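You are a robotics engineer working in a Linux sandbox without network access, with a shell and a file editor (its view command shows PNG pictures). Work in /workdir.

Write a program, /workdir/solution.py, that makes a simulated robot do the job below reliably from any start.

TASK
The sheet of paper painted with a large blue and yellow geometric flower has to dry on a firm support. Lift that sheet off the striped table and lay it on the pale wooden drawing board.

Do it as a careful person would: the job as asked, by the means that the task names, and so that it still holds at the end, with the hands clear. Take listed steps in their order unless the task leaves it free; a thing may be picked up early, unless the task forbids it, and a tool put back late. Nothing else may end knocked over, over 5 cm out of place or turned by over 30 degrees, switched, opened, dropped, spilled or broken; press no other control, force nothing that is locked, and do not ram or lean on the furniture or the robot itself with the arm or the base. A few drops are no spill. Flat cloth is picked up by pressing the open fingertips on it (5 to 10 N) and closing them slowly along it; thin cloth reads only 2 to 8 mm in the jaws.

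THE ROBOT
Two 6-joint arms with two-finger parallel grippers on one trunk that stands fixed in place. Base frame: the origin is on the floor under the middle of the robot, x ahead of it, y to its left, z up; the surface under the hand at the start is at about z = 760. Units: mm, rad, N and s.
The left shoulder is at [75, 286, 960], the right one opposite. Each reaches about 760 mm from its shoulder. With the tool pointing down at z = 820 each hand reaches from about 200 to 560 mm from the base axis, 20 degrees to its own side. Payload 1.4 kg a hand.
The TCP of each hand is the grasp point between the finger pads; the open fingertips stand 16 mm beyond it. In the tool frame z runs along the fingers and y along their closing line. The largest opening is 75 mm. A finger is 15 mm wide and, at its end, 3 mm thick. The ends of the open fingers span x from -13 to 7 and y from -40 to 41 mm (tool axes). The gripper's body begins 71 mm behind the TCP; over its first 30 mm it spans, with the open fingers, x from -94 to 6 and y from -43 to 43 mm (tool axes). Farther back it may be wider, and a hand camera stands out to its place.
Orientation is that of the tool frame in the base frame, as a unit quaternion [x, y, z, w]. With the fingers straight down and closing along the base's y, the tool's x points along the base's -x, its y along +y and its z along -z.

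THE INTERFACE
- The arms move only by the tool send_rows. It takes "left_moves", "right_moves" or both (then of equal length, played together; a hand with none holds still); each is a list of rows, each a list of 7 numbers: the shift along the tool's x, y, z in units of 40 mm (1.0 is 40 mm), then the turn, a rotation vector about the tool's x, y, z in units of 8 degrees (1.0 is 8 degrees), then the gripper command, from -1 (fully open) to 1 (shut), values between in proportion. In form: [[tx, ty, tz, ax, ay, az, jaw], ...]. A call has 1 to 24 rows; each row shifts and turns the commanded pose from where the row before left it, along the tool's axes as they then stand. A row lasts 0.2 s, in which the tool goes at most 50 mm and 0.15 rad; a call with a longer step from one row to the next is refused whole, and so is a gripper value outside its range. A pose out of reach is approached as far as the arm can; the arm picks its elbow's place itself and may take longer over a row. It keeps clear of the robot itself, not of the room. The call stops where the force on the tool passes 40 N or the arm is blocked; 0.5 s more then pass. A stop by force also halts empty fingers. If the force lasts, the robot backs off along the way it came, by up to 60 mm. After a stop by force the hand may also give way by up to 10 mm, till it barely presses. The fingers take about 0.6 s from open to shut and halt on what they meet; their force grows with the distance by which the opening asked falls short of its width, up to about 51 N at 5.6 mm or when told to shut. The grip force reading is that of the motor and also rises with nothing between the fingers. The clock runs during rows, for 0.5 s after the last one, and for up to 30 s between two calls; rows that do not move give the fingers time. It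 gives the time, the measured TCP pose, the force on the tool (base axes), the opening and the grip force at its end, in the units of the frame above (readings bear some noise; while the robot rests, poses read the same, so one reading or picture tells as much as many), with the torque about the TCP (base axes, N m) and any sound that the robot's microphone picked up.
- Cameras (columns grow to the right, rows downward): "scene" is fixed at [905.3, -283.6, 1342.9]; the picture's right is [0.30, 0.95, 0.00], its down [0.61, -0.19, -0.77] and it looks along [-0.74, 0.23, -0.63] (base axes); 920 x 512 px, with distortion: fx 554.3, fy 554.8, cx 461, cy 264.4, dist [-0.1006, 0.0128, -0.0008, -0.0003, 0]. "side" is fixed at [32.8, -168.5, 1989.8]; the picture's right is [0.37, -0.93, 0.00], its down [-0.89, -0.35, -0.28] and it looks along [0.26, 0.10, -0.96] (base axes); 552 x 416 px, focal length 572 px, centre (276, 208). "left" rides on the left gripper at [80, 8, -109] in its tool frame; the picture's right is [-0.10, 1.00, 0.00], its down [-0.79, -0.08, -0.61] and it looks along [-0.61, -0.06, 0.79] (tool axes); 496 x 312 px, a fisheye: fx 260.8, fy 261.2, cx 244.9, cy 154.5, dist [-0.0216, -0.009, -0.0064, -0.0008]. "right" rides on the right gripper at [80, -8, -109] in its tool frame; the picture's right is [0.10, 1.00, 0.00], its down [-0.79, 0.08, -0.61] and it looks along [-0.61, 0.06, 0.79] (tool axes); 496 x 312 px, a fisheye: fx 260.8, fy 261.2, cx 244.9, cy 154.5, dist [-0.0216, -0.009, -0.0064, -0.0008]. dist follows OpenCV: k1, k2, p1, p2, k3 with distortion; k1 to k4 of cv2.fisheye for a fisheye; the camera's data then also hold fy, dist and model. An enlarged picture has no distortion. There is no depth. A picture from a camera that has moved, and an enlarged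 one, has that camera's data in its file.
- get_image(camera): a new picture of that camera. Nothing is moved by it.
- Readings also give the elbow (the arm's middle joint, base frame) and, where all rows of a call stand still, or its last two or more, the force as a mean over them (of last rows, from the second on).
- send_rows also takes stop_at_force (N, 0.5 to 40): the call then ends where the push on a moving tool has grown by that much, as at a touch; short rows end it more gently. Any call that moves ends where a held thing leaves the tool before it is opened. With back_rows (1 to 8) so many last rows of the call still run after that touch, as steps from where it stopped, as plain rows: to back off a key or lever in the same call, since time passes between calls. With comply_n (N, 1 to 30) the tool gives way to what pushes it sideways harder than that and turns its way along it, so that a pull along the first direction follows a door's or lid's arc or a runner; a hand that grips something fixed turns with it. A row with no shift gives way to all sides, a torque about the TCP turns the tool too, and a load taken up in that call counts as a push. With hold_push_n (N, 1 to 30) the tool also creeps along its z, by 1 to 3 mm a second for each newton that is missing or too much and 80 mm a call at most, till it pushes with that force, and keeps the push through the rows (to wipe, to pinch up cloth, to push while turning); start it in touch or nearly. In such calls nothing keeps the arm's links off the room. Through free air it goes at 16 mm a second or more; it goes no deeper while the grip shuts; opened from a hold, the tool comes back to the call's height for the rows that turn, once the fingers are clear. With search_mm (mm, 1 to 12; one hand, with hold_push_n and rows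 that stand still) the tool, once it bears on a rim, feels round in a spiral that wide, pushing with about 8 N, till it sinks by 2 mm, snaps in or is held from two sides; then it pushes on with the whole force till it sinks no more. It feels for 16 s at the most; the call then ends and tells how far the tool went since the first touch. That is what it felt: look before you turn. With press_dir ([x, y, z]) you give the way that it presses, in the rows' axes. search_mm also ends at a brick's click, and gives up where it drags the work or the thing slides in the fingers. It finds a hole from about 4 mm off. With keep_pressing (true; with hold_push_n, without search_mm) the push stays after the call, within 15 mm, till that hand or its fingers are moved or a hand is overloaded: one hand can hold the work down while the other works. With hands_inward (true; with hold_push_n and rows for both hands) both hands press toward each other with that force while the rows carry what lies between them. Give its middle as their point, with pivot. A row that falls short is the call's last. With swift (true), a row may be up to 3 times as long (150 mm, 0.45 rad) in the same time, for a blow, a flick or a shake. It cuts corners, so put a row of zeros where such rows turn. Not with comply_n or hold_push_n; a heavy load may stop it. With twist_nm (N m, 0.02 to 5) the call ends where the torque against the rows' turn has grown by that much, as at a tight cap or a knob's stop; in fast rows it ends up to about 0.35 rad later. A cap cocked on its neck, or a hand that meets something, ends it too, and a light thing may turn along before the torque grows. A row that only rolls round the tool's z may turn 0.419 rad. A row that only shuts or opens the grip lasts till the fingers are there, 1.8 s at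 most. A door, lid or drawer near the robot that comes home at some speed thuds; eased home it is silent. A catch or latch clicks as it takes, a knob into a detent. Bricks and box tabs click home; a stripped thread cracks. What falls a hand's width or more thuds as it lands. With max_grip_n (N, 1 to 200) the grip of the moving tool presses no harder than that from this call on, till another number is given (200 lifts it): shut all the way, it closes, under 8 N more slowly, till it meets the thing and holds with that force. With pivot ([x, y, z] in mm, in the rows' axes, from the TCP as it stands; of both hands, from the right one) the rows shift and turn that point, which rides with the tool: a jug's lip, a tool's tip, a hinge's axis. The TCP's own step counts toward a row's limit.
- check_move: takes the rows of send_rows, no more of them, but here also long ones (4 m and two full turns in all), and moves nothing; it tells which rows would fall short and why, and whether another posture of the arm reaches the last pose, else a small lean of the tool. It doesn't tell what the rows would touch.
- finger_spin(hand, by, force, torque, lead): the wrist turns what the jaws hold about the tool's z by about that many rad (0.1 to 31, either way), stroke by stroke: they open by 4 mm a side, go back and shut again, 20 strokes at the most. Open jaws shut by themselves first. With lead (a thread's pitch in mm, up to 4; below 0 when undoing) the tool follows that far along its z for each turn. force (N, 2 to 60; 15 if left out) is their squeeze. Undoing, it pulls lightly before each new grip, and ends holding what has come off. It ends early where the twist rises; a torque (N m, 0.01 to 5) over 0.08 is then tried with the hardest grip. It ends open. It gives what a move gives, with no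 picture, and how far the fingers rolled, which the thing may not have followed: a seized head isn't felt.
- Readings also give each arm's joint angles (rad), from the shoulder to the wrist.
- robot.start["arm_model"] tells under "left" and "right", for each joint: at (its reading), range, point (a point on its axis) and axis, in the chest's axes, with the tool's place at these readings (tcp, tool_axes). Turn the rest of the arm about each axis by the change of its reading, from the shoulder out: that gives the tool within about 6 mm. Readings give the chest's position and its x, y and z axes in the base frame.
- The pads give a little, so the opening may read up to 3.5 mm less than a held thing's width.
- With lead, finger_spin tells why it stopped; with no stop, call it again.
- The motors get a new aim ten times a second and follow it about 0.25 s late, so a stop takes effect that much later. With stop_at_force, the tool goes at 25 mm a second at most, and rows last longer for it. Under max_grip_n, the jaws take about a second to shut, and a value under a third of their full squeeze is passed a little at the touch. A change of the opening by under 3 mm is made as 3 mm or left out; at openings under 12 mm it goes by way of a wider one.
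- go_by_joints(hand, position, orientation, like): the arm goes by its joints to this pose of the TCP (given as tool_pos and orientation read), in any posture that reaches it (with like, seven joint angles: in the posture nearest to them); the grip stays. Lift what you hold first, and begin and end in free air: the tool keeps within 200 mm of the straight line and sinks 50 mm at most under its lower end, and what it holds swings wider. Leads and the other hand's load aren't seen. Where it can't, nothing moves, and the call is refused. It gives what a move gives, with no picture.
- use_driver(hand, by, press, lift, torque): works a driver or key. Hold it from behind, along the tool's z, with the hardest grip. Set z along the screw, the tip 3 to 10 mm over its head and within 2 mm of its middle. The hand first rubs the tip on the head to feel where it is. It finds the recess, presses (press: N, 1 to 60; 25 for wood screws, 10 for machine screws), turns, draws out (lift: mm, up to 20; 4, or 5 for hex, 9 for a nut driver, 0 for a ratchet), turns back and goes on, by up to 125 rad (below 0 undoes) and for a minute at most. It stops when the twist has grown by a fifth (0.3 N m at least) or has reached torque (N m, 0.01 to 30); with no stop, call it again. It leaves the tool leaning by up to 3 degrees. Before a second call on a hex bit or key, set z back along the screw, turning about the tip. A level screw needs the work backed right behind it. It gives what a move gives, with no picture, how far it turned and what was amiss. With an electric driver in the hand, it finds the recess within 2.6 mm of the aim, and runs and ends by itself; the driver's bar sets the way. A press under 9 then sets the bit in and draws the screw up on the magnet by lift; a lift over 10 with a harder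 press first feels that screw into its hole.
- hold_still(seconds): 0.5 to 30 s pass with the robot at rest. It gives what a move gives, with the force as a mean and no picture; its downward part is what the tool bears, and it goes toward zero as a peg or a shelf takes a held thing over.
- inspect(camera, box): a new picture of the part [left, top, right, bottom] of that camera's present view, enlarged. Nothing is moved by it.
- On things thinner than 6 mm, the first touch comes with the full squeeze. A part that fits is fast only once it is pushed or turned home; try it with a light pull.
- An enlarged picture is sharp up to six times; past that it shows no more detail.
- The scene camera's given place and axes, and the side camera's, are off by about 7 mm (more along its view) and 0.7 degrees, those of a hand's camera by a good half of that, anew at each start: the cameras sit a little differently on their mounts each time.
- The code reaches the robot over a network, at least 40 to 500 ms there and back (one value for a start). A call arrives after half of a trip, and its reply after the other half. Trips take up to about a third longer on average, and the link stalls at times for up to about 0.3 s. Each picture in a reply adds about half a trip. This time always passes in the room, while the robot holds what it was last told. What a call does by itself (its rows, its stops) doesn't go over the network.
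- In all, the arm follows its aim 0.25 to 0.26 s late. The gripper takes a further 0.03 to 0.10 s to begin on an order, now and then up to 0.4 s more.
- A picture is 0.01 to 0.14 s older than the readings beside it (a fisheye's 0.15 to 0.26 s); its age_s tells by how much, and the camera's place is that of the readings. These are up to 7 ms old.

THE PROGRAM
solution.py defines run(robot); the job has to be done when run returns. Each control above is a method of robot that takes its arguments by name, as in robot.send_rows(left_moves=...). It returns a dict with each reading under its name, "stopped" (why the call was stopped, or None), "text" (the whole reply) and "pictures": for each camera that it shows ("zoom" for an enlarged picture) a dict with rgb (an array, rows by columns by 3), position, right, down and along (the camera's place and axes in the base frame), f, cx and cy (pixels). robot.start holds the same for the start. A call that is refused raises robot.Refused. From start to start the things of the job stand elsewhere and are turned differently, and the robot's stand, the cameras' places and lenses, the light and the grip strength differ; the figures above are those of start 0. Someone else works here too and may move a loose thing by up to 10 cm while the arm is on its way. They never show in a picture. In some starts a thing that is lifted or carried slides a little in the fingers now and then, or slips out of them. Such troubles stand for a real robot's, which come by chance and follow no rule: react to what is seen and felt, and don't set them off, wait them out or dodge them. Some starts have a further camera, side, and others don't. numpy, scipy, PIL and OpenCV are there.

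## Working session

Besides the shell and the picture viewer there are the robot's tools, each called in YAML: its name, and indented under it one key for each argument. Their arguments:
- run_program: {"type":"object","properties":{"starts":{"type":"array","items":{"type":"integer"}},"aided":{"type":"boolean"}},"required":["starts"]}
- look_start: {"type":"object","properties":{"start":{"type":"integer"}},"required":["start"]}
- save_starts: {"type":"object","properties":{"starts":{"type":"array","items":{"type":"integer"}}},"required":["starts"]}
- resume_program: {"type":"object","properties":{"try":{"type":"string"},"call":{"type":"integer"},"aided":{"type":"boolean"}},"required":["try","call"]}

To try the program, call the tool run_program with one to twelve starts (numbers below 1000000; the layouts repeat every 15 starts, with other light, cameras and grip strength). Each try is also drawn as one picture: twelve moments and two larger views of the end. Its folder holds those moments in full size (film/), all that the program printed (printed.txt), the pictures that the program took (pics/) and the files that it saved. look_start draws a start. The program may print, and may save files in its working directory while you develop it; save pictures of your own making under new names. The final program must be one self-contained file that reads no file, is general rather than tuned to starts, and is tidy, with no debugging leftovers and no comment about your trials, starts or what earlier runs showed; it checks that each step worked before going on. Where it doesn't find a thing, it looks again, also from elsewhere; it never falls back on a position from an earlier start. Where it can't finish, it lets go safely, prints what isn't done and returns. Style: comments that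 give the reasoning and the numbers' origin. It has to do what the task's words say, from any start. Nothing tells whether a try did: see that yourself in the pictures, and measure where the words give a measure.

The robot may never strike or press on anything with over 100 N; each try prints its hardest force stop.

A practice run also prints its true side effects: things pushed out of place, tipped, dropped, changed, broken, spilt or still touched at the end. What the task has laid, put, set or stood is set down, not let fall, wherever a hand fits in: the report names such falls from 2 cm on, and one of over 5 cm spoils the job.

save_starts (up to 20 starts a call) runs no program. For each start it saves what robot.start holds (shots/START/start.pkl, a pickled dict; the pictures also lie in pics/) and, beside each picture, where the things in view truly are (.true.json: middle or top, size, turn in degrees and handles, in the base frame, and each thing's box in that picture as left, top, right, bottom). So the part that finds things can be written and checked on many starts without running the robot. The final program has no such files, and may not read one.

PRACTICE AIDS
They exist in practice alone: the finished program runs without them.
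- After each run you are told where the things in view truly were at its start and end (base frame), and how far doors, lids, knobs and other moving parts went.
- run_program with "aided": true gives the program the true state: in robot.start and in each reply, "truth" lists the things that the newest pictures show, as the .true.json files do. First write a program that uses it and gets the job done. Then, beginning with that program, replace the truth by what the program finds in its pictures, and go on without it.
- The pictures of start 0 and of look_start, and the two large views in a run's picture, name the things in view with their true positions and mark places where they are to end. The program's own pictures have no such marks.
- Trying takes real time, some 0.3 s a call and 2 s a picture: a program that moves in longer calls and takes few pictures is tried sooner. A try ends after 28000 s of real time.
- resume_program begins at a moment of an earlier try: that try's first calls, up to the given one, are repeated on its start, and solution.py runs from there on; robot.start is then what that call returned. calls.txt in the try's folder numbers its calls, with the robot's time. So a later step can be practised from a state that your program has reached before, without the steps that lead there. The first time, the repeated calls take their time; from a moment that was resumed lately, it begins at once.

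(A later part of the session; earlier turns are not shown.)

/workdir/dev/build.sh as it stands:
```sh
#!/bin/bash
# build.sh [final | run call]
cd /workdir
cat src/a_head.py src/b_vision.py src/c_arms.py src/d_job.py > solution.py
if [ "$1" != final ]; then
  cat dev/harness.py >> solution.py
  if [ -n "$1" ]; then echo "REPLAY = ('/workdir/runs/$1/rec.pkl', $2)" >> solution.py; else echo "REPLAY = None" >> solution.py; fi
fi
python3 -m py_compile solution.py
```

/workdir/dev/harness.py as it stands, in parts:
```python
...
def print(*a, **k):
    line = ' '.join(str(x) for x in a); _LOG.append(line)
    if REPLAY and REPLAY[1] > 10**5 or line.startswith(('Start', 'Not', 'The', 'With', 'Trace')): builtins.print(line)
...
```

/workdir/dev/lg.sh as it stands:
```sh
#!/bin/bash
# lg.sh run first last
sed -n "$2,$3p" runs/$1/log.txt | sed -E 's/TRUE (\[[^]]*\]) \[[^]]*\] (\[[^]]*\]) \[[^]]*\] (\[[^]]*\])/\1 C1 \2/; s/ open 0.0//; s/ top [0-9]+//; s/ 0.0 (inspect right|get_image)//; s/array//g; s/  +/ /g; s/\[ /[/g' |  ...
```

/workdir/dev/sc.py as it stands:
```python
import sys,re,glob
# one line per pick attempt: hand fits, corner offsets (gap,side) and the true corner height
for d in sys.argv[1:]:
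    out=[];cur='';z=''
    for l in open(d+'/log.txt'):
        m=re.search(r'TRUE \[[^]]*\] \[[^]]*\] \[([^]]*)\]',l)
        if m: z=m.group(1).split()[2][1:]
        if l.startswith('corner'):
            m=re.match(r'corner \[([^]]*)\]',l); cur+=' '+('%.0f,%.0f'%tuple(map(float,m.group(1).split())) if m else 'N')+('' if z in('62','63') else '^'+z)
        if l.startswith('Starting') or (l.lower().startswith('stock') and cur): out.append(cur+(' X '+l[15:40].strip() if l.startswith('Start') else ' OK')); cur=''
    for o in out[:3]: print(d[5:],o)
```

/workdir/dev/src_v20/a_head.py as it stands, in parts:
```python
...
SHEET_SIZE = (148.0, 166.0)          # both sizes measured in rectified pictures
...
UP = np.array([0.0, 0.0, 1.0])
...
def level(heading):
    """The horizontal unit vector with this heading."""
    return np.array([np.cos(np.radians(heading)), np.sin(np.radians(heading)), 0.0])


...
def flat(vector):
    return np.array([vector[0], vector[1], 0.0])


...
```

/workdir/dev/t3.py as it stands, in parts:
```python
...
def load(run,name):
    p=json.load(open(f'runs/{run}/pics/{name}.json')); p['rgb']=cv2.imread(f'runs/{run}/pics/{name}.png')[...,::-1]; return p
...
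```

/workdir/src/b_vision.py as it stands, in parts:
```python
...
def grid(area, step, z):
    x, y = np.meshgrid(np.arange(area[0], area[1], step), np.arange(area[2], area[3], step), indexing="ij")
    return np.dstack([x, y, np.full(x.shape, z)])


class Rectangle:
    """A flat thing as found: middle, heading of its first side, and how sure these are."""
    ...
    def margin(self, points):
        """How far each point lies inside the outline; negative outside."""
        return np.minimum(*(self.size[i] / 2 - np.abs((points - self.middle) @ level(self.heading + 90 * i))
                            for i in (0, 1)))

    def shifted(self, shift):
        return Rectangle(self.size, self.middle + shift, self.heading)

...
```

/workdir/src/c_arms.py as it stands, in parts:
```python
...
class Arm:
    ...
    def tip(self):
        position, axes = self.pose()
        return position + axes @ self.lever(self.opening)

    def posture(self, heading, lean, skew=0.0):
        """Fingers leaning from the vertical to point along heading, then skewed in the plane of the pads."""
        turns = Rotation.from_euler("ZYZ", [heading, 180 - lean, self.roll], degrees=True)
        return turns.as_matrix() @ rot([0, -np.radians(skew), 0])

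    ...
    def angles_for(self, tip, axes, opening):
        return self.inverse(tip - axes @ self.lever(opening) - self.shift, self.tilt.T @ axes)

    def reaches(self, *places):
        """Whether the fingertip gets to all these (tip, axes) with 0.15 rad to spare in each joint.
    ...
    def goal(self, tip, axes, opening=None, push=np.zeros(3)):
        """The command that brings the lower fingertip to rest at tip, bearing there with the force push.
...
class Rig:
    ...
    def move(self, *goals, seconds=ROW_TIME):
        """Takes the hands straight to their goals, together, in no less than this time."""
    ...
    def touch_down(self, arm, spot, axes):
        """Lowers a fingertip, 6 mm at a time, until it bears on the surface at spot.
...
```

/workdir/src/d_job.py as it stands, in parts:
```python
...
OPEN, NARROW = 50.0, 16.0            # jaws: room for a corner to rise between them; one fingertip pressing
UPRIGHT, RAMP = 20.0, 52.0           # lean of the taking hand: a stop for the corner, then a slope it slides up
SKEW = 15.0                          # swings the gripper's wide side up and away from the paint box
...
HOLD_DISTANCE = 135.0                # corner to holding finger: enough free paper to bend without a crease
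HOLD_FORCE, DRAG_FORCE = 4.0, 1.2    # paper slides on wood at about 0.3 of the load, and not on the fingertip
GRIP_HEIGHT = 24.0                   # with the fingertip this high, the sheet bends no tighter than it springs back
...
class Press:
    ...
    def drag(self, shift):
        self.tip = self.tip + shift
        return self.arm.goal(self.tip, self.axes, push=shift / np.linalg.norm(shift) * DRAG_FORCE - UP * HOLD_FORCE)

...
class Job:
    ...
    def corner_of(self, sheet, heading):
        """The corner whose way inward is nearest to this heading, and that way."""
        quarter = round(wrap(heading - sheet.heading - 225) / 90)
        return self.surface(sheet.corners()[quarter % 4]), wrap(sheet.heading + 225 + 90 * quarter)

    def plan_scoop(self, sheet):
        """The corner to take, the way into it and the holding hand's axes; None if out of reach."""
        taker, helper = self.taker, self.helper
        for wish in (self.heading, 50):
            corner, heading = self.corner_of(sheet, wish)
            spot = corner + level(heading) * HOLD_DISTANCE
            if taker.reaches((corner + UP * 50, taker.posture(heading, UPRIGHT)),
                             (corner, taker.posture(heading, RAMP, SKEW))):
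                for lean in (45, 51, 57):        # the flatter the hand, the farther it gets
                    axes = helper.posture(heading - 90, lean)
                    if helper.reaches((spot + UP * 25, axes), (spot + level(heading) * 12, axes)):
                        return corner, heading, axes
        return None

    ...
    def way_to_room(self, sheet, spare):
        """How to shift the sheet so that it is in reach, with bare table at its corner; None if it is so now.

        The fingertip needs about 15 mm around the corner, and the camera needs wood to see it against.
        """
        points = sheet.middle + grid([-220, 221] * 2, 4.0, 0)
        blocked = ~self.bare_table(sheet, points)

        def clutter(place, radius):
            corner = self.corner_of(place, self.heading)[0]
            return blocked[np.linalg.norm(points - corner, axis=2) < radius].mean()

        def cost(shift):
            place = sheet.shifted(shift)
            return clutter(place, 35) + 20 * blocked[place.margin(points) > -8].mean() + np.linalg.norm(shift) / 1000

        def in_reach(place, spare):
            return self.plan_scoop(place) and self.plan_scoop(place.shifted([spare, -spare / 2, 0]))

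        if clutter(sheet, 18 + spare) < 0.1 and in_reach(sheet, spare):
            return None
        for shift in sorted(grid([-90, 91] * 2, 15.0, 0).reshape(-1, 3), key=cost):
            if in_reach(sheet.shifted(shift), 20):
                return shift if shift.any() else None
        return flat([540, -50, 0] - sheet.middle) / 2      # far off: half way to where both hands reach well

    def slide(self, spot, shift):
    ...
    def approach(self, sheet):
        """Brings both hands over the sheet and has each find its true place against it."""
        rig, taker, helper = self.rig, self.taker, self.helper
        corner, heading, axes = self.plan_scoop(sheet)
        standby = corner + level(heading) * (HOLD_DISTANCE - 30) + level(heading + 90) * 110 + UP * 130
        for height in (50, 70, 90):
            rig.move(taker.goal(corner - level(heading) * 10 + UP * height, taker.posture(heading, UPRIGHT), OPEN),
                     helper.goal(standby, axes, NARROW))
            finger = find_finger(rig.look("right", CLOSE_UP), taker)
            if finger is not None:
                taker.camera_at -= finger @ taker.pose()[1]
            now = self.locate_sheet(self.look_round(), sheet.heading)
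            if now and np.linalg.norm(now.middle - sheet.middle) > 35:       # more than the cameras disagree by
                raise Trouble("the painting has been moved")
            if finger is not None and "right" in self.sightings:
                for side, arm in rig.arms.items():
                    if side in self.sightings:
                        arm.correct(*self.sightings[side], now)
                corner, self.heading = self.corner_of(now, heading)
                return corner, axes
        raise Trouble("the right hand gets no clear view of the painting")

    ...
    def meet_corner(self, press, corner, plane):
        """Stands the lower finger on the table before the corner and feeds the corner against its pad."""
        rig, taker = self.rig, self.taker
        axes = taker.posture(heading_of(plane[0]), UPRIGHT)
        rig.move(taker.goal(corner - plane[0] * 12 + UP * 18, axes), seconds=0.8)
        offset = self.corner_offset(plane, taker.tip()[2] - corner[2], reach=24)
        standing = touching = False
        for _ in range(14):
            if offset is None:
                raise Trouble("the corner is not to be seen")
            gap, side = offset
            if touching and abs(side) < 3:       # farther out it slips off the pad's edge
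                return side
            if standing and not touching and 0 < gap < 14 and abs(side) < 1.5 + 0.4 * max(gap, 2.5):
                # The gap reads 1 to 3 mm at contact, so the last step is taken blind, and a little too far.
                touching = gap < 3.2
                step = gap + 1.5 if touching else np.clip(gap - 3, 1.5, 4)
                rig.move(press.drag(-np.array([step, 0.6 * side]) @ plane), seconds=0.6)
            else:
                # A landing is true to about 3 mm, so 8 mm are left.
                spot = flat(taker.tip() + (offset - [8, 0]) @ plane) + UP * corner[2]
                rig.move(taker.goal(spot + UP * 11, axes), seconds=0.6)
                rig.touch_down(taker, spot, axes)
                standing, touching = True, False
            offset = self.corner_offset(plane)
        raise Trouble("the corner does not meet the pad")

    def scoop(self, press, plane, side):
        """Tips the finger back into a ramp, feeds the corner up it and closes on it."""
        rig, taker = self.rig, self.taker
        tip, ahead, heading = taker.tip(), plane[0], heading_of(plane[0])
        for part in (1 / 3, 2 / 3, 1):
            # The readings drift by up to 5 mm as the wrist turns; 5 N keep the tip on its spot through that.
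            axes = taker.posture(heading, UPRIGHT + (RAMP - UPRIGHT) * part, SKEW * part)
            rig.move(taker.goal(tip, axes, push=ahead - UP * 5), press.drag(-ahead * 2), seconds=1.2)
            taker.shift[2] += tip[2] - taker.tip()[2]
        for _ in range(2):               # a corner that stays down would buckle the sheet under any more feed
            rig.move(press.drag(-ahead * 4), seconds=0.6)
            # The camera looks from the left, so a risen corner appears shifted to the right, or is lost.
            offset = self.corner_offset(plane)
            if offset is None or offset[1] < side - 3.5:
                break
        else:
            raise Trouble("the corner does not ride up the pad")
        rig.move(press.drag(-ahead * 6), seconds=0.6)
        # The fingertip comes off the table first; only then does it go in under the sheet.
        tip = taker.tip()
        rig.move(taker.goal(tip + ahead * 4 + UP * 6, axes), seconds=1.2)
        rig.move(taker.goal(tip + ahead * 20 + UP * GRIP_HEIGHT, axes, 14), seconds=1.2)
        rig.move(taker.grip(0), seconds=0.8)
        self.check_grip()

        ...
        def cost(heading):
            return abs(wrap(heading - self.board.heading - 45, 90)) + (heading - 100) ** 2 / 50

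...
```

```bash
cd /workdir; python3 dev/sc.py runs/022*; dev/lg.sh 022_start101 1 110 180
```

```text
022_start101  9,1 8,2 5,2 3,0 2,1 N OK
022_start102  7,-7 1,9 8,1 6,1 3,0 0,0 N^71 OK
022_start103  9,-8 2,5 6,-2 5,-2 4,-1 1,-0 1,-0 N^71 OK
022_start110  8,-2 8,-4 7,-3 3,-1 1,0 1,0 N^72 OK
022_start14  9,-9 4,6 6,-1 6,-1 3,-0 1,-1 -1,-2 -3,-1 X the corner does not ride
022_start14  7,-11 3,7 7,-0 6,-1 2,1 1,1 -0,-9^70 OK
022_start18  7,-7 6,-1 6,-1 4,-0 3,-0 1,-0 N^72 OK
022_start27  8,-6 3,6 8,-2 7,-2 4,-0 3,-0 2,0 N^72 OK
022_start4  13,-6 6,1 3,2 1,2 N^72 OK
sheet scene [647. -54.] 2; side [645. -54.] 2;
Stock [646. -54. 761.] [363. 105. 766.] -181.0
The slide [-30. 0. 0.]
[1] 8.3 R [641.9 -57.6 911.9] F[-10.6 -2.3 0.5] w 16.1/0 
[2] 9.8 R [638.8 -56.4 802. ] F[-3.9 -1.3 3.5] w 16.1/0 
[3] 11.6 R [643. -57.7 774.7] F[-10. -2.8 4.4] w 16.1/0 
[4] 13.5 R [643.6 -56.3 772.2] F[-2.6 -1.4 1.7] w 16.0/0 
[5] 15.6 R [628.4 -56.5 771. ] F[3.2 -0.3 4.7] w 15.8/0 
[6] 17.7 R [616.9 -59.7 771.6] F[9.7 0. -0.3] w 15.8/0 
[7] 19.5 R [609.3 -58.5 789.6] F[-0.6 -0.1 -2.2] w 16.1/0 
[8] 21.0 R [607.1 -58.8 791.5] F[4.6 0.6 -3.6] w 16.1/0 
[9] 23.0 R [573.2 -78.3 807.2] F[4.6 2.1 -3.4] w 16.1/0 
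[10] 24.2 R [571.9 -77.5 875.4] F[0.4 0.5 -1.8] w 16.1/0 
[11] 28.0 R [294.3 -263.6 981.2] F[3.5 0.6 0.9] w 16.1/0 L [267.8 373.6 981.2] F[4.8 -0.3 2.5] w 75.0/0 
[12] scene [613 -76 761] C1 [515 -126 763]
sheet scene [620. -58.] -23; side [619. -56.] -23;
Stock [619. -57. 761.] [363. 108. 766.] -184.0
The slide [-75. 0. 0.]
[16] 53.9 R [621.9 -64.5 912.2] F[1.7 -0.3 1.2] w 16.1/0 
[17] 55.4 R [618.7 -57.8 804.4] F[-5.1 -2.3 3.2] w 16.1/0 
[18] 57.2 R [617.6 -61.9 773. ] F[-5.4 0. 3.3] w 16.0/0 
[19] 59.1 R [620.9 -59.3 772.5] F[-12.4 -3.1 5.6] w 16.0/0 
[20] 61.1 R [600.6 -63.5 772.3] F[8. -0.8 2.2] w 15.8/0 
[21] 63.2 R [574.3 -63. 772.1] F[6.7 0.3 2.3] w 15.8/0 
[22] 65.2 R [549.7 -62.8 771.8] F[6.1 -1. 1.6] w 15.8/0 
[23] 66.9 R [540.2 -58.4 791.4] F[2.7 -0.5 -2.5] w 16.1/0 
[24] 68.4 R [539.5 -58.7 795.1] F[1.9 -0.3 -2.2] w 16.1/0 
[25] 70.4 R [518.1 -92.3 811.7] F[5.2 1.7 -2.9] w 16.1/0 
[26] 71.7 R [518.1 -91.8 883.5] F[7.4 1.2 -1.5] w 16.1/0 
[27] 74.7 R [294.2 -259.4 981.1] F[2.3 0.5 -0.6] w 16.1/0 L [272.3 372.6 980.1] F[-1.2 0.7 -0.7] w 75.0/0 
[28] scene [528 -78 761] C1 [423 -45 763]
sheet scene [528. -73.] -67; side [536. -65.] -67;
Stock [533. -69. 761.] [350. 128. 766.] -157.0
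[32] 82.8 R [491.9 -161.2 834.5] F[-5.9 -0.4 1.1] w 50.2/0 L [416. -24.6 901.2] F[-4.6 4.7 -0.4] w 16.3/0 
[33] [528 -78 761] C1 [423 -45 763]
[34] scene [528 -78 761] C1 [423 -45 763]
sheet scene [530. -73.] -67; right [531. -72.] -65; left [518. -91.] -68; side [537. -65.] -67;
correct right [0.5 1.1 3.8] [1.9 -2.7 -1.6]
correct left [11.4 11. -7. ] [-1.2 -1.3 1.6]
[38] 88.2 L [520.3 -58.3 812.4] F[-7. 4.3 1. ] w 16.3/0 
[39] 90.1 L [516.5 -59.1 778.9] F[1.1 -1.3 0.9] w 16.3/0 
[40] 91.9 L [522.9 -60.8 778.8] F[-4. 2.9 1.7] w 16.3/0 
[41] 93.3 L [518. -63.3 777.8] F[5.2 -1.9 1.2] w 16.0/0 
[42] 95.0 R [486.3 -169.2 799.4] F[-0.2 0.4 -0.1] w 50.2/0 
[43] [530 -80 761] C1 [426 -45 763]
corner [9. 0.9]
[44] 96.9 R [483.2 -166.1 789. ] F[-2.8 -1. 0.8] w 50.2/0 
[45] 98.7 R [485.5 -167.7 780.8] F[-0.2 0.5 6.2] w 50.0/0 
[46] [530 -80 761] C1 [426 -45 763]
corner [7.6 1.8]
[47] 100.7 L [517.2 -66.5 777.7] F[-2.9 3.9 4.9] w 16.1/0 
[48] [529 -82 761] C1 [425 -47 763]
corner [4.9 2. ]
[49] 102.7 L [518.3 -68.7 778.1] F[-0.6 1.1 4.8] w 16.1/0 
[50] [530 -85 761] C1 [426 -49 763]
corner [2.8 0.5]
[51] 104.6 L [517.3 -70.1 777.7] F[-0.3 2.6 4.3] w 16.1/0 
[52] [530 -86 761] C1 [426 -50 763]
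corner [2.3 0.6]
[53] 107.3 R [483.3 -171.4 782.8] F[-0.3 1.3 3.7] w 50.0/0 L [517.3 -71.4 777.7] F[-3.2 4.7 5.3] w 16.1/0 
[54] 109.4 R [480.6 -175.5 784.1] F[4. 0.6 1.3] w 50.0/0 L [512.8 -77.3 778. ] F[-2.1 2.9 6.1] w 16.1/0 
[55] 111.5 R [477.1 -181. 784.3] F[3. 1.1 1.5] w 50.0/0 L [513.5 -79.6 778.1] F[-0.6 1.7 5.3] w 16.1/0 
[56] 113.0 L [510.8 -83. 778.2] F[-1.5 4. 4.6] w 16.1/0 
[57] [523 -99 762] C1 [419 -64 762]
corner None
[58] 114.9 L [510.2 -88.3 777.7] F[-4.1 4.1 6. ] w 16.1/0 
[59] 117.0 R [477.6 -177.1 789.4] F[-0.3 -0.9 -3.2] w 50.2/0 
[60] 119.1 R [479.7 -172.5 792.9] F[0.7 -0.9 -1.8] w 14.1/0 
[61] 120.7 R [480.8 -172.6 793.4] F[-2.5 0.1 0.3] w 1.5/60 
[62] 122.4 L [510.1 -80.1 797.5] F[0.8 -1.3 -0.6] w 16.3/0 
[63] 126.7 R [480.3 -172.4 924.7] F[-0.4 -0.6 -2.6] w 1.5/60 L [279.4 377.7 978.9] F[2.8 -1. 0.9] w 16.3/0 
[64] scene [516 -119 865] C1 [414 -79 871]
[67] 131.9 R [321.8 56.8 924.9] F[-1.4 -2.8 0.6] w 1.5/59 
[68] scene [349 117 864] C1 [242 144 872]
[71] 137.4 R [326.5 58. 795.7] F[-1.9 0.7 3.5] w 1.5/60 
[72] 139.3 R [326.9 61.8 798.1] F[-1.7 -2.4 1.7] w 30.6/0 
[73] 141.9 R [314.9 16.4 797.1] F[2.3 3.2 -3.7] w 30.6/0 
[74] 143.1 R [313.9 2.3 874.3] F[-1.3 0.6 -3.4] w 30.6/0 
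[75] 145.9 R [291.4 -255.8 984.6] F[-1.8 0.3 -1.8] w 30.6/0 L [295.4 391.9 979.4] F[-3.2 -1. -2.8] w 16.3/0 
[76] scene [360 140 767] C1 [252 163 769]
sheet scene [360. 141.] -62; side [365. 152.] -62;
Stock [364. 147. 767.] [349. 127. 766.] 28.0
The painting lies on the drawing board.
```

View /workdir/runs/022_start101/film.png

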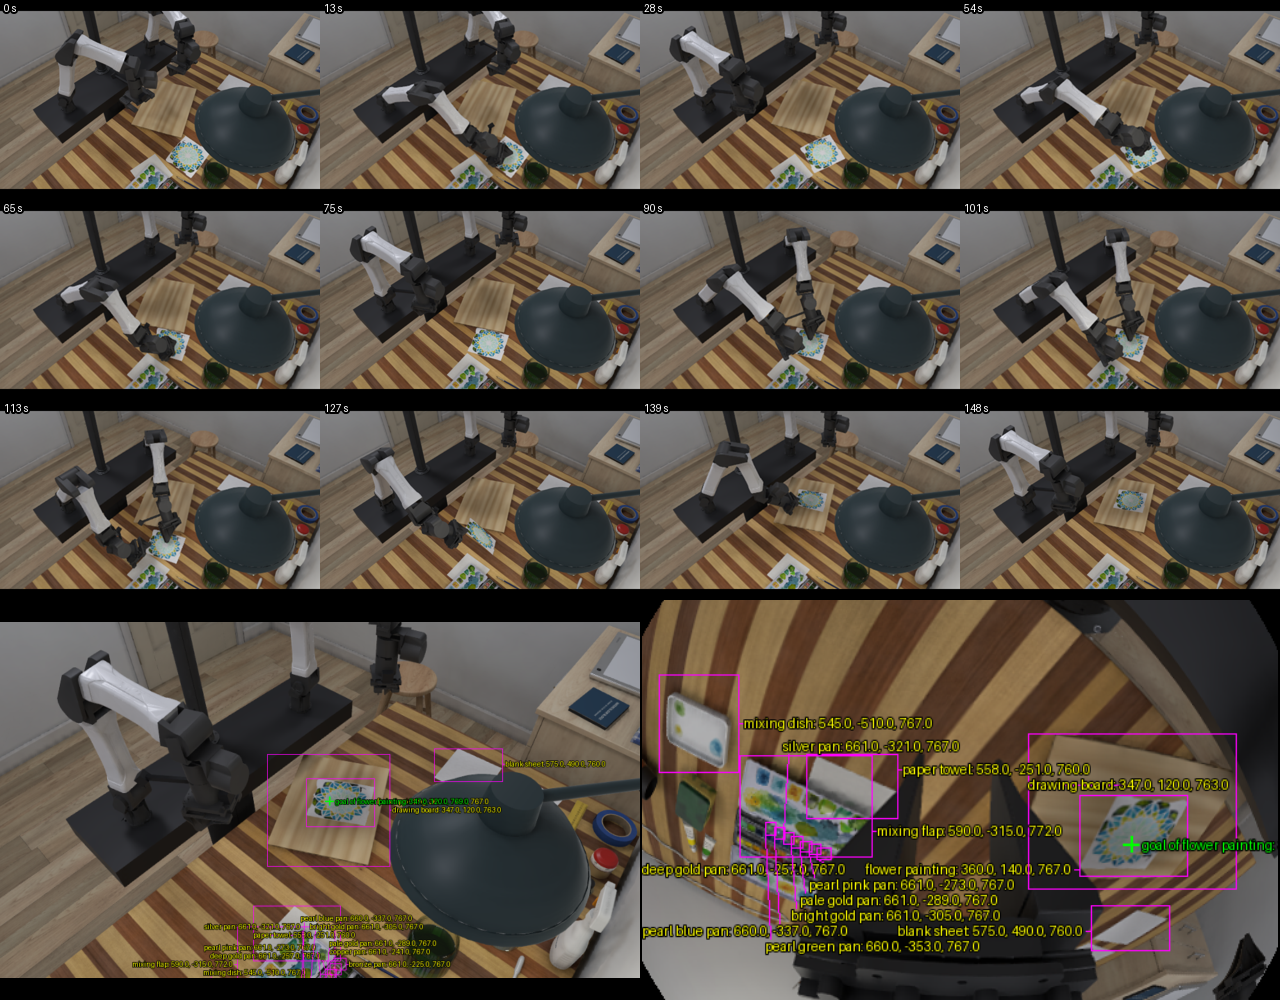

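```bash
cd /workdir; cat > dev/k6.py <<'E'
import sys,pickle,glob,time
exec(''.join(open('src/'+f).read() for f in ('a_head.py','b_vision.py','c_arms.py','d_job.py'))); np.set_printoptions(suppress=True,precision=2,linewidth=200)
L=pickle.load(open('runs/022_start101/rec.pkl','rb'))
class R: start=L[0][2]
j=Job(R); A,B=j.taker,j.helper
def mg(arm,tip,ax,w):
    q=arm.angles_for(np.array(tip,float),ax,w)
    if q is None: return '  --   '
    m=np.minimum(q-arm.limits[:,0],arm.limits[:,1]-q); return '%.2f/%.1f'%(q[2],m[[0,1,3,4,5]].min())
for y in (-100,-70,-40,-10):
  for x in (630,645,660,675):
    sheet=Rectangle(SHEET_SIZE,[x,y,761],2); c,h=j.corner_of(sheet,50); spot=c+level(h)*135
    print(x,y,'R',mg(A,c+UP*50,A.posture(h,20),50),mg(A,c,A.posture(h,20),50),mg(A,c,A.posture(h,52,15),50),'L',*[mg(B,spot+d,B.posture(h-90,l),16) for l in (45,51,57) for d in (UP*25,level(h)*12)])
E
python3 dev/k6.py; for s in 18 27 102 14; do grep -E "^(Stock|The slide|sheet)" runs/022_start$s/log.txt | head -8 | cut -c1-120; done
```

```text
630 -100 R 0.97/0.6 1.05/0.8 1.99/1.0 L   --      --    0.58/0.6 0.46/0.5 0.84/0.7 0.77/0.6
645 -100 R 0.79/0.5 0.89/0.7 1.91/1.0 L   --      --      --      --    0.63/0.6 0.49/0.5
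660 -100 R 0.51/0.4 0.68/0.6 1.83/1.0 L   --      --      --      --      --      --   
675 -100 R   --      --    1.75/1.0 L   --      --      --      --      --      --   
630 -70 R 0.94/0.6 1.02/0.8 1.98/0.9 L 0.40/0.6   --    0.80/0.7 0.72/0.7 0.99/0.7 0.92/0.7
645 -70 R 0.74/0.5 0.85/0.7 1.90/0.9 L   --      --    0.55/0.6 0.37/0.5 0.82/0.7 0.73/0.6
660 -70 R 0.41/0.4 0.62/0.6 1.82/0.9 L   --      --      --      --    0.59/0.6 0.40/0.5
675 -70 R   --      --    1.74/0.9 L   --      --      --      --      --      --   
630 -40 R 0.88/0.6 0.97/0.8 1.96/0.9 L 0.69/0.7 0.60/0.6 0.94/0.7 0.87/0.7 1.10/0.7 1.03/0.7
645 -40 R 0.66/0.5 0.79/0.7 1.88/0.9 L   --      --    0.75/0.7 0.66/0.6 0.95/0.7 0.87/0.7
660 -40 R   --    0.51/0.5 1.80/0.9 L   --      --    0.45/0.6   --    0.77/0.7 0.66/0.6
675 -40 R   --      --    1.72/0.9 L   --      --      --      --    0.49/0.6   --   
630 -10 R 0.79/0.6 0.89/0.7 1.92/0.8 L 0.83/0.8 0.76/0.7 1.04/0.8 0.98/0.8 1.18/0.7 1.11/0.8
645 -10 R 0.52/0.5 0.68/0.6 1.85/0.8 L 0.60/0.7 0.46/0.6 0.88/0.8 0.80/0.7 1.05/0.7 0.97/0.7
660 -10 R   --      --    1.77/0.8 L   --      --    0.67/0.7 0.53/0.6 0.89/0.8 0.79/0.7
675 -10 R   --      --    1.68/0.8 L   --      --      --      --    0.68/0.7 0.53/0.5
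sheet scene [644. -65.] 2; right [640. -61.] 0;
Stock [641. -61. 761.] [368.  79. 766.] -261.0
The slide [-30.  15.   0.]
sheet scene [613. -51.] 6; side [603. -56.] 6;
Stock [608. -52. 761.] [370.  79. 766.] -230.0
sheet scene [613. -51.] 6; right [608. -49.] 6; left [599. -55.] 6; side [603. -53.] 6;
sheet scene [353.  99.] 74; right [358.  79.] 72; side [359.  78.] 74;
Stock [355.  88. 767.] [369.  79. 766.] 36.0
sheet scene [645. -81.] 3; right [643. -59.] 2; side [636. -61.] 2;
Stock [640. -66. 761.] [356. 105. 766.] -291.0
The slide [-30.  30.   0.]
sheet scene [623. -54.] 1; side [610. -29.] 0;
Stock [615. -41. 761.] [355. 105. 766.] -258.0
sheet scene [624. -53.] 1; right [618. -36.] -0; left [618. -40.] 0; side [611. -22.] 1;
sheet scene [353. 111.] 71; right [352. 110.] 69; side [355. 128.] 70;
Stock [352. 117. 767.] [355. 103. 766.] 44.0
sheet scene [648. -73.] 3; right [646. -65.] 1; side [644. -70.] 2;
Stock [645. -68. 761.] [357. 102. 766.] -294.0
The slide [-30.  15.   0.]
sheet scene [620. -62.] 2; side [617. -60.] 1;
Stock [619. -61. 761.] [353. 104. 766.] -271.0
sheet scene [620. -64.] 2; right [616. -54.] 1; left [618. -55.] 1; side [619. -61.] 1;
sheet scene [347. 117.] 72; right [347. 112.] 71; side [350. 117.] 71;
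Stock [345. 116. 767.] [355. 102. 766.] 36.0
sheet scene [599. -22.] 3; right [595.   6.] 5; side [581. -18.] 1;
Stock [592. -17. 761.] [341. 221. 766.] -222.0
sheet scene [598. -22.] 3; right [596.  -2.] 3; left [603. -20.] 0; side [587. -16.] 2;
sheet scene [593. -40.] 1; right [578.  -6.] 3; side [578. -36.] 0;
Stock [586. -33. 761.] [340. 219. 766.] -218.0
The slide [ 0. 30.  0.]
sheet scene [593.  -7.] 4; side [582.  -2.] 3;
Stock [586.  -5. 761.] [340. 220. 766.] -218.0
```

```bash
cd /workdir; cat > dev/q3.py <<'E'
# per scoop: true corner travel during the tilt, its rise, reading drift, forces
import sys,pickle,numpy as np,re
from scipy.spatial.transform import Rotation as Ro
np.set_printoptions(suppress=True,precision=1,linewidth=200)
def corners(r):
    for t in r.get('truth') or []:
        if t['name']=='flower painting': return np.array(t['own_corners'],float)
for d in sys.argv[1:]:
    L=pickle.load(open(d+'/rec.pkl','rb'))
    cors=[l.strip()[14:] for l in open(d+'/log.txt') if l.startswith('correct right')]
    for i in range(3,len(L)-5):
        if L[i][0]=='inspect' and all(L[i+k][0]=='send_rows' and len(L[i+k][1])==2 for k in (1,2,3)):
            j=next((k for k in range(i+4,min(i+8,len(L))) if L[k][0]=='inspect'),None)
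            if j is None: continue
            a,b=corners(L[i][2]),corners(L[j][2])
            if a is None or b is None: continue
            p=np.array(L[i][2]['right_tool_pos']); k=np.linalg.norm(a-p,axis=1).argmin()
            u=a.mean(0)-a[k]; u[2]=0; u/=np.linalg.norm(u); v=np.array([-u[1],u[0],0])
            tips=[]
            for m in range(4):
                r=L[i+m][2]; tips.append(np.array(r['right_tool_pos'])+Ro.from_quat(r['right_orientation']).as_matrix()@[1.5,-28,16])
            tips=(np.array(tips[1:])-tips[0])@np.array([u,v,[0,0,1]]).T
            trav=-(b[k]-a[k])@u; rise=b[k][2]-a[k][2]; far=-(b[(k+2)%4]-a[(k+2)%4])@u
            print(d[5:],'fed %.0f corner %.0f side %.0f rise %.0f slid~%.0f'%(far,trav,(b[k]-a[k])@v,rise,trav-max(rise-1.5,0)*1.28),'read',tips[-1],'Fz',np.array([L[i+m][2]['right_ft_force'][2] for m in (1,2,3)]),re.sub(' +',' ',cors[0]) if cors else '')
E
python3 dev/q3.py runs/019* runs/020* runs/021* runs/022*
```

```text
Traceback (most recent call last):
  File "/workdir/dev/q3.py", line 17, in <module>
    p=np.array(L[i][2]['right_tool_pos']); k=np.linalg.norm(a-p,axis=1).argmin()
               ~~~~~~~^^^^^^^^^^^^^^^^^^
KeyError: 'right_tool_pos'
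```

```bash
cd /workdir; python3 - <<'E'
s=open('dev/q3.py').read()
s=s.replace("p=np.array(L[i][2]['right_tool_pos'])","last=next(L[q][2] for q in range(i,0,-1) if 'right_tool_pos' in L[q][2]); p=np.array(last['right_tool_pos'])").replace("r=L[i+m][2]; tips","r=L[i+m][2] if m else last; tips")
open('dev/q3.py','w').write(s)
E
python3 dev/q3.py runs/019* runs/020* runs/021* runs/022*
```

```text
021_start0 fed 14 corner 11 side 1 rise 10 slid~0 read [-4.8  0.9  4.8] Fz [3.2 4.5 9.9] [ 1.2 5.2 -2.6] [-1.2 0.2 8.3]
021_start14 fed 9 corner 10 side 1 rise 0 slid~10 read [-2.6  0.3 -5.3] Fz [2.7 1.3 1. ] [-2.1 -3.9 17.8] [ 5.6 -0.2 -1.1]
021_start14 fed 11 corner 10 side 2 rise 4 slid~7 read [-2.1 -1.2 -5.3] Fz [ 1.3 -0.7  3. ] [-2.1 -3.9 17.8] [ 5.6 -0.2 -1.1]
021_start2 fed 11 corner 10 side 2 rise 8 slid~2 read [-1.7  2.4  4. ] Fz [3.5 3.  7.4] [ 2.9 -5.7 -3.5] [ 2.7 4.3 -2.1]
021_start4 fed 11 corner 11 side 0 rise 8 slid~2 read [-7.   4.4  9. ] Fz [ 5.3  6.4 12.8] [-10.2 -12.6 -4.8] [0.8 5.4 0.9]
021_start8 fed 13 corner 11 side 0 rise 9 slid~2 read [-4.9  3.1  3.8] Fz [ 5.4  7.1 10.9] [ -2.9 -7. -11.5] [-1.4 3.6 1.4]
022_start101 fed 16 corner 14 side -1 rise 11 slid~2 read [ 0.2 -0.9 -4.5] Fz [3.7 1.3 1.5] [0.5 1.1 3.8] [ 1.9 -2.7 -1.6]
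022_start102 fed 12 corner 11 side 1 rise 8 slid~3 read [-3.5  0.9  1.4] Fz [3.9 5.5 6.9] [-1.2 -5.6 7.7] [-0.9 1.7 0.2]
022_start103 fed 13 corner 11 side 1 rise 8 slid~3 read [-3.1  1.5  2.1] Fz [4.7 4.5 8.2] [-7.7 -6.9 4.2] [-0.5 1.6 -0.7]
022_start110 fed 13 corner 12 side 1 rise 9 slid~2 read [-1.  -0.6 -1.3] Fz [3.9 1.  7.1] [-5. -6.7 -2.4] [ 0.9 1.2 -0.2]
022_start14 fed 9 corner 9 side 1 rise 0 slid~9 read [-2.1  0.9 -5.4] Fz [2.  0.6 2.1] [-2. -2.6 16.9] [ 5.6 -0.4 -1.1]
022_start14 fed 13 corner 12 side 1 rise 7 slid~5 read [-1.4 -1.9 -5.3] Fz [2.9 1.8 0.4] [-2. -2.6 16.9] [ 5.6 -0.4 -1.1]
022_start18 fed 14 corner 13 side 3 rise 9 slid~4 read [-2.3  1.2 -0.1] Fz [4.1 3.7 7. ] [-3.7 -4.1 0.8] [-0.9 1.2 0.2]
022_start27 fed 13 corner 13 side 2 rise 9 slid~3 read [-2.5  2.6  1.2] Fz [4.2 4.2 9.6] [-3. -4. 8.6] [-0.6 1.8 0.5]
022_start4 fed 11 corner 11 side 1 rise 9 slid~2 read [-6.8  3.9  8.7] Fz [ 5.6  7.2 11.8] [-11.9 -12.9 -5.8] [0.8 6. 0.8]
```

```bash
cd /workdir; cp -r src dev/src_v22; python3 - <<'E'
p='src/d_job.py'; s=open(p).read()
def rep(a,b):
    global s
    assert s.count(a)==1,a
    s=s.replace(a,b)
rep('''            if taker.reaches((corner + UP * 50, taker.posture(heading, UPRIGHT)),
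                             (corner, taker.posture(heading, RAMP, SKEW))):
                for lean in (45, 51, 57):        # the flatter the hand, the farther it gets
''','''            if taker.reaches((corner, taker.posture(heading, UPRIGHT)), (corner, taker.posture(heading, RAMP, SKEW))):
                for lean in (45, 52, 60):        # flatter reaches farther; at 60 the body clears the table by 15 mm
''')
rep('''            rig.move(taker.goal(corner - level(heading) * 10 + UP * height, taker.posture(heading, UPRIGHT), OPEN),
''','''            rig.move(taker.goal(corner + (UP - level(heading) / 2) * height, taker.posture(heading, UPRIGHT), OPEN),
''')
old=s[s.index("        def cost(shift):\n"):s.index("        return flat([540, -50, 0]")]
rep(old,'''        def cost(shift):
            # The sheet is stiff enough to shove what it runs into, so two such points outweigh a cramped corner.
            run_into = sum(blocked[sheet.shifted(shift * part).margin(points) > -5].sum() for part in (0.5, 1))
            return clutter(sheet.shifted(shift), 35) + 0.2 * run_into + np.linalg.norm(shift) / 1000

        if clutter(sheet, 18 + spare) < 0.1 and self.plan_scoop(sheet):
            return None
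        for shift in sorted(grid([-90, 91] * 2, 15.0, 0).reshape(-1, 3), key=cost):
            if not shift.any() and self.plan_scoop(sheet):
                return None
            # A slide ends within about 10 mm of its aim, and has to end in reach.
            if shift.any() and self.plan_scoop(sheet.shifted(shift + [10, 0, 0])):
                return shift
''')
rep('''HOLD_FORCE, DRAG_FORCE = 4.0, 1.2 ''','''STAND_FORCE = 7.0                    # keeps the taking fingertip on its spot while the readings drift by 10 mm
HOLD_FORCE, DRAG_FORCE = 4.0, 1.2 ''')
rep('''                rig.touch_down(taker, spot, axes)
                standing, touching = True, False
''','''                rig.touch_down(taker, spot, axes)
                rig.move(taker.goal(taker.tip(), axes, push=-UP * STAND_FORCE), seconds=0.8)
                standing, touching = True, False
''')
rep('''            # The readings drift by up to 5 mm as the wrist turns; 5 N keep the tip on its spot through that.
''','')
rep('''push=ahead - UP * 5), press.drag(-ahead * 2), seconds=1.2)
            taker.shift[2] += tip[2] - taker.tip()[2]
''','''push=ahead - UP * STAND_FORCE), press.drag(-ahead * 2), seconds=1.2)
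            taker.shift[2] += tip[2] - taker.tip()[2]        # the tip has not left the table, whatever is read
''')
open(p,'w').write(s)
E
dev/build.sh; python3 dev/t6.py
```

```text
0 [ 594. -102.] sc:3 ri:-6 | None [ 0. 15.  0.] | 1.8 0.0 0.3 s
1 [598. -69.] sc:3 ri:1 si:3 | None [ 0. 15.  0.] | 2.3 0.0 0.2 s
2 [586. -71.] sc:3 ri:7 si:3 | None [ 0. 15.  0.] | 2.0 0.0 0.3 s
3 [637. -71.] sc:2 si:2 | None [-15.  30.   0.] | 1.8 0.1 0.3 s
4 [626. -77.] sc:3 ri:1 si:2 | None None | 1.9 0.1 0.1 s
5 [591. -72.] sc:2 ri:2 si:2 | None [-90.   0.   0.] | 2.1 0.0 0.3 s
6 [591. -70.] sc:2 ri:1 si:2 | None [ 0. 15.  0.] | 1.9 0.0 0.2 s
7 [533. -75.] sc:2 ri:4 si:2 | None [ 0. 15.  0.] | 2.2 0.0 0.3 s
8 [583. -64.] sc:2 ri:-0 si:2 | None None | 2.1 0.0 0.0 s
9 [584. -75.] sc:2 ri:3 si:1 | None [15. 15.  0.] | 1.9 0.0 0.2 s
10 [ 582. -120.] sc:2 ri:2 le:6 si:2 | None None | 2.4 0.0 0.0 s
11 [633. -53.] sc:2 si:2 | None None | 1.8 0.0 0.9 s
12 [639. -74.] sc:2 ri:3 si:2 | None [-15.  15.   0.] | 2.1 0.1 0.3 s
13 [544. -71.] sc:2 ri:3 | None [ 0. 15.  0.] | 2.0 0.0 0.2 s
14 [592. -17.] sc:3 ri:5 si:1 | None [ 0. 15.  0.] | 1.9 0.0 0.3 s
15 [ 588. -101.] sc:2 si:3 | None [ 0. 15.  0.] | 1.8 0.0 0.2 s
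16 [585. -68.] sc:2 ri:-0 si:3 | None None | 1.9 0.0 0.0 s
17 [583. -63.] sc:2 ri:5 si:2 | None [ 0. 15.  0.] | 1.7 0.0 0.2 s
18 [641. -61.] sc:2 ri:0 | None None | 1.9 0.1 0.1 s
19 [630. -69.] sc:3 ri:1 | None None | 2.1 0.0 0.0 s
```

```bash
cd /workdir; python3 - <<'E'
p='src/d_job.py'; s=open(p).read()
def rep(a,b):
    global s
    assert s.count(a)==1,a
    s=s.replace(a,b)
rep('''            run_into = sum(blocked[sheet.shifted(shift * part).margin(points) > -5].sum() for part in (0.5, 1))
            return clutter(sheet.shifted(shift), 35) + 0.2 * run_into + np.linalg.norm(shift) / 1000
''','''            # Never pressed quite at its middle, it turns as it goes: its corners stray by a tenth of the way.
            way = np.linalg.norm(shift)
            run_into = sum(blocked[sheet.shifted(shift * part).margin(points) > -5 - way * part / 10].sum()
                           for part in (0.5, 1))
            return clutter(sheet.shifted(shift), 35) + 0.2 * run_into + way / 500
''')
open(p,'w').write(s)
E
dev/build.sh; python3 dev/t6.py | cut -d'|' -f2 | tr '\n' ';'
```

```text
 None [ 0. 15.  0.] ; None [ 0. 15.  0.] ; None [ 0. 15.  0.] ; None [-15.  15.   0.] ; None None ; None [15.  0.  0.] ; None [ 0. 15.  0.] ; None [ 0. 15.  0.] ; None None ; None [ 0. 15.  0.] ; None None ; None None ; None [-15.  15.   0.] ; None None ; None [ 0. 15.  0.] ; None [ 0. 15.  0.] ; None None ; None [ 0. 15.  0.] ; None None ; None None ;
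```

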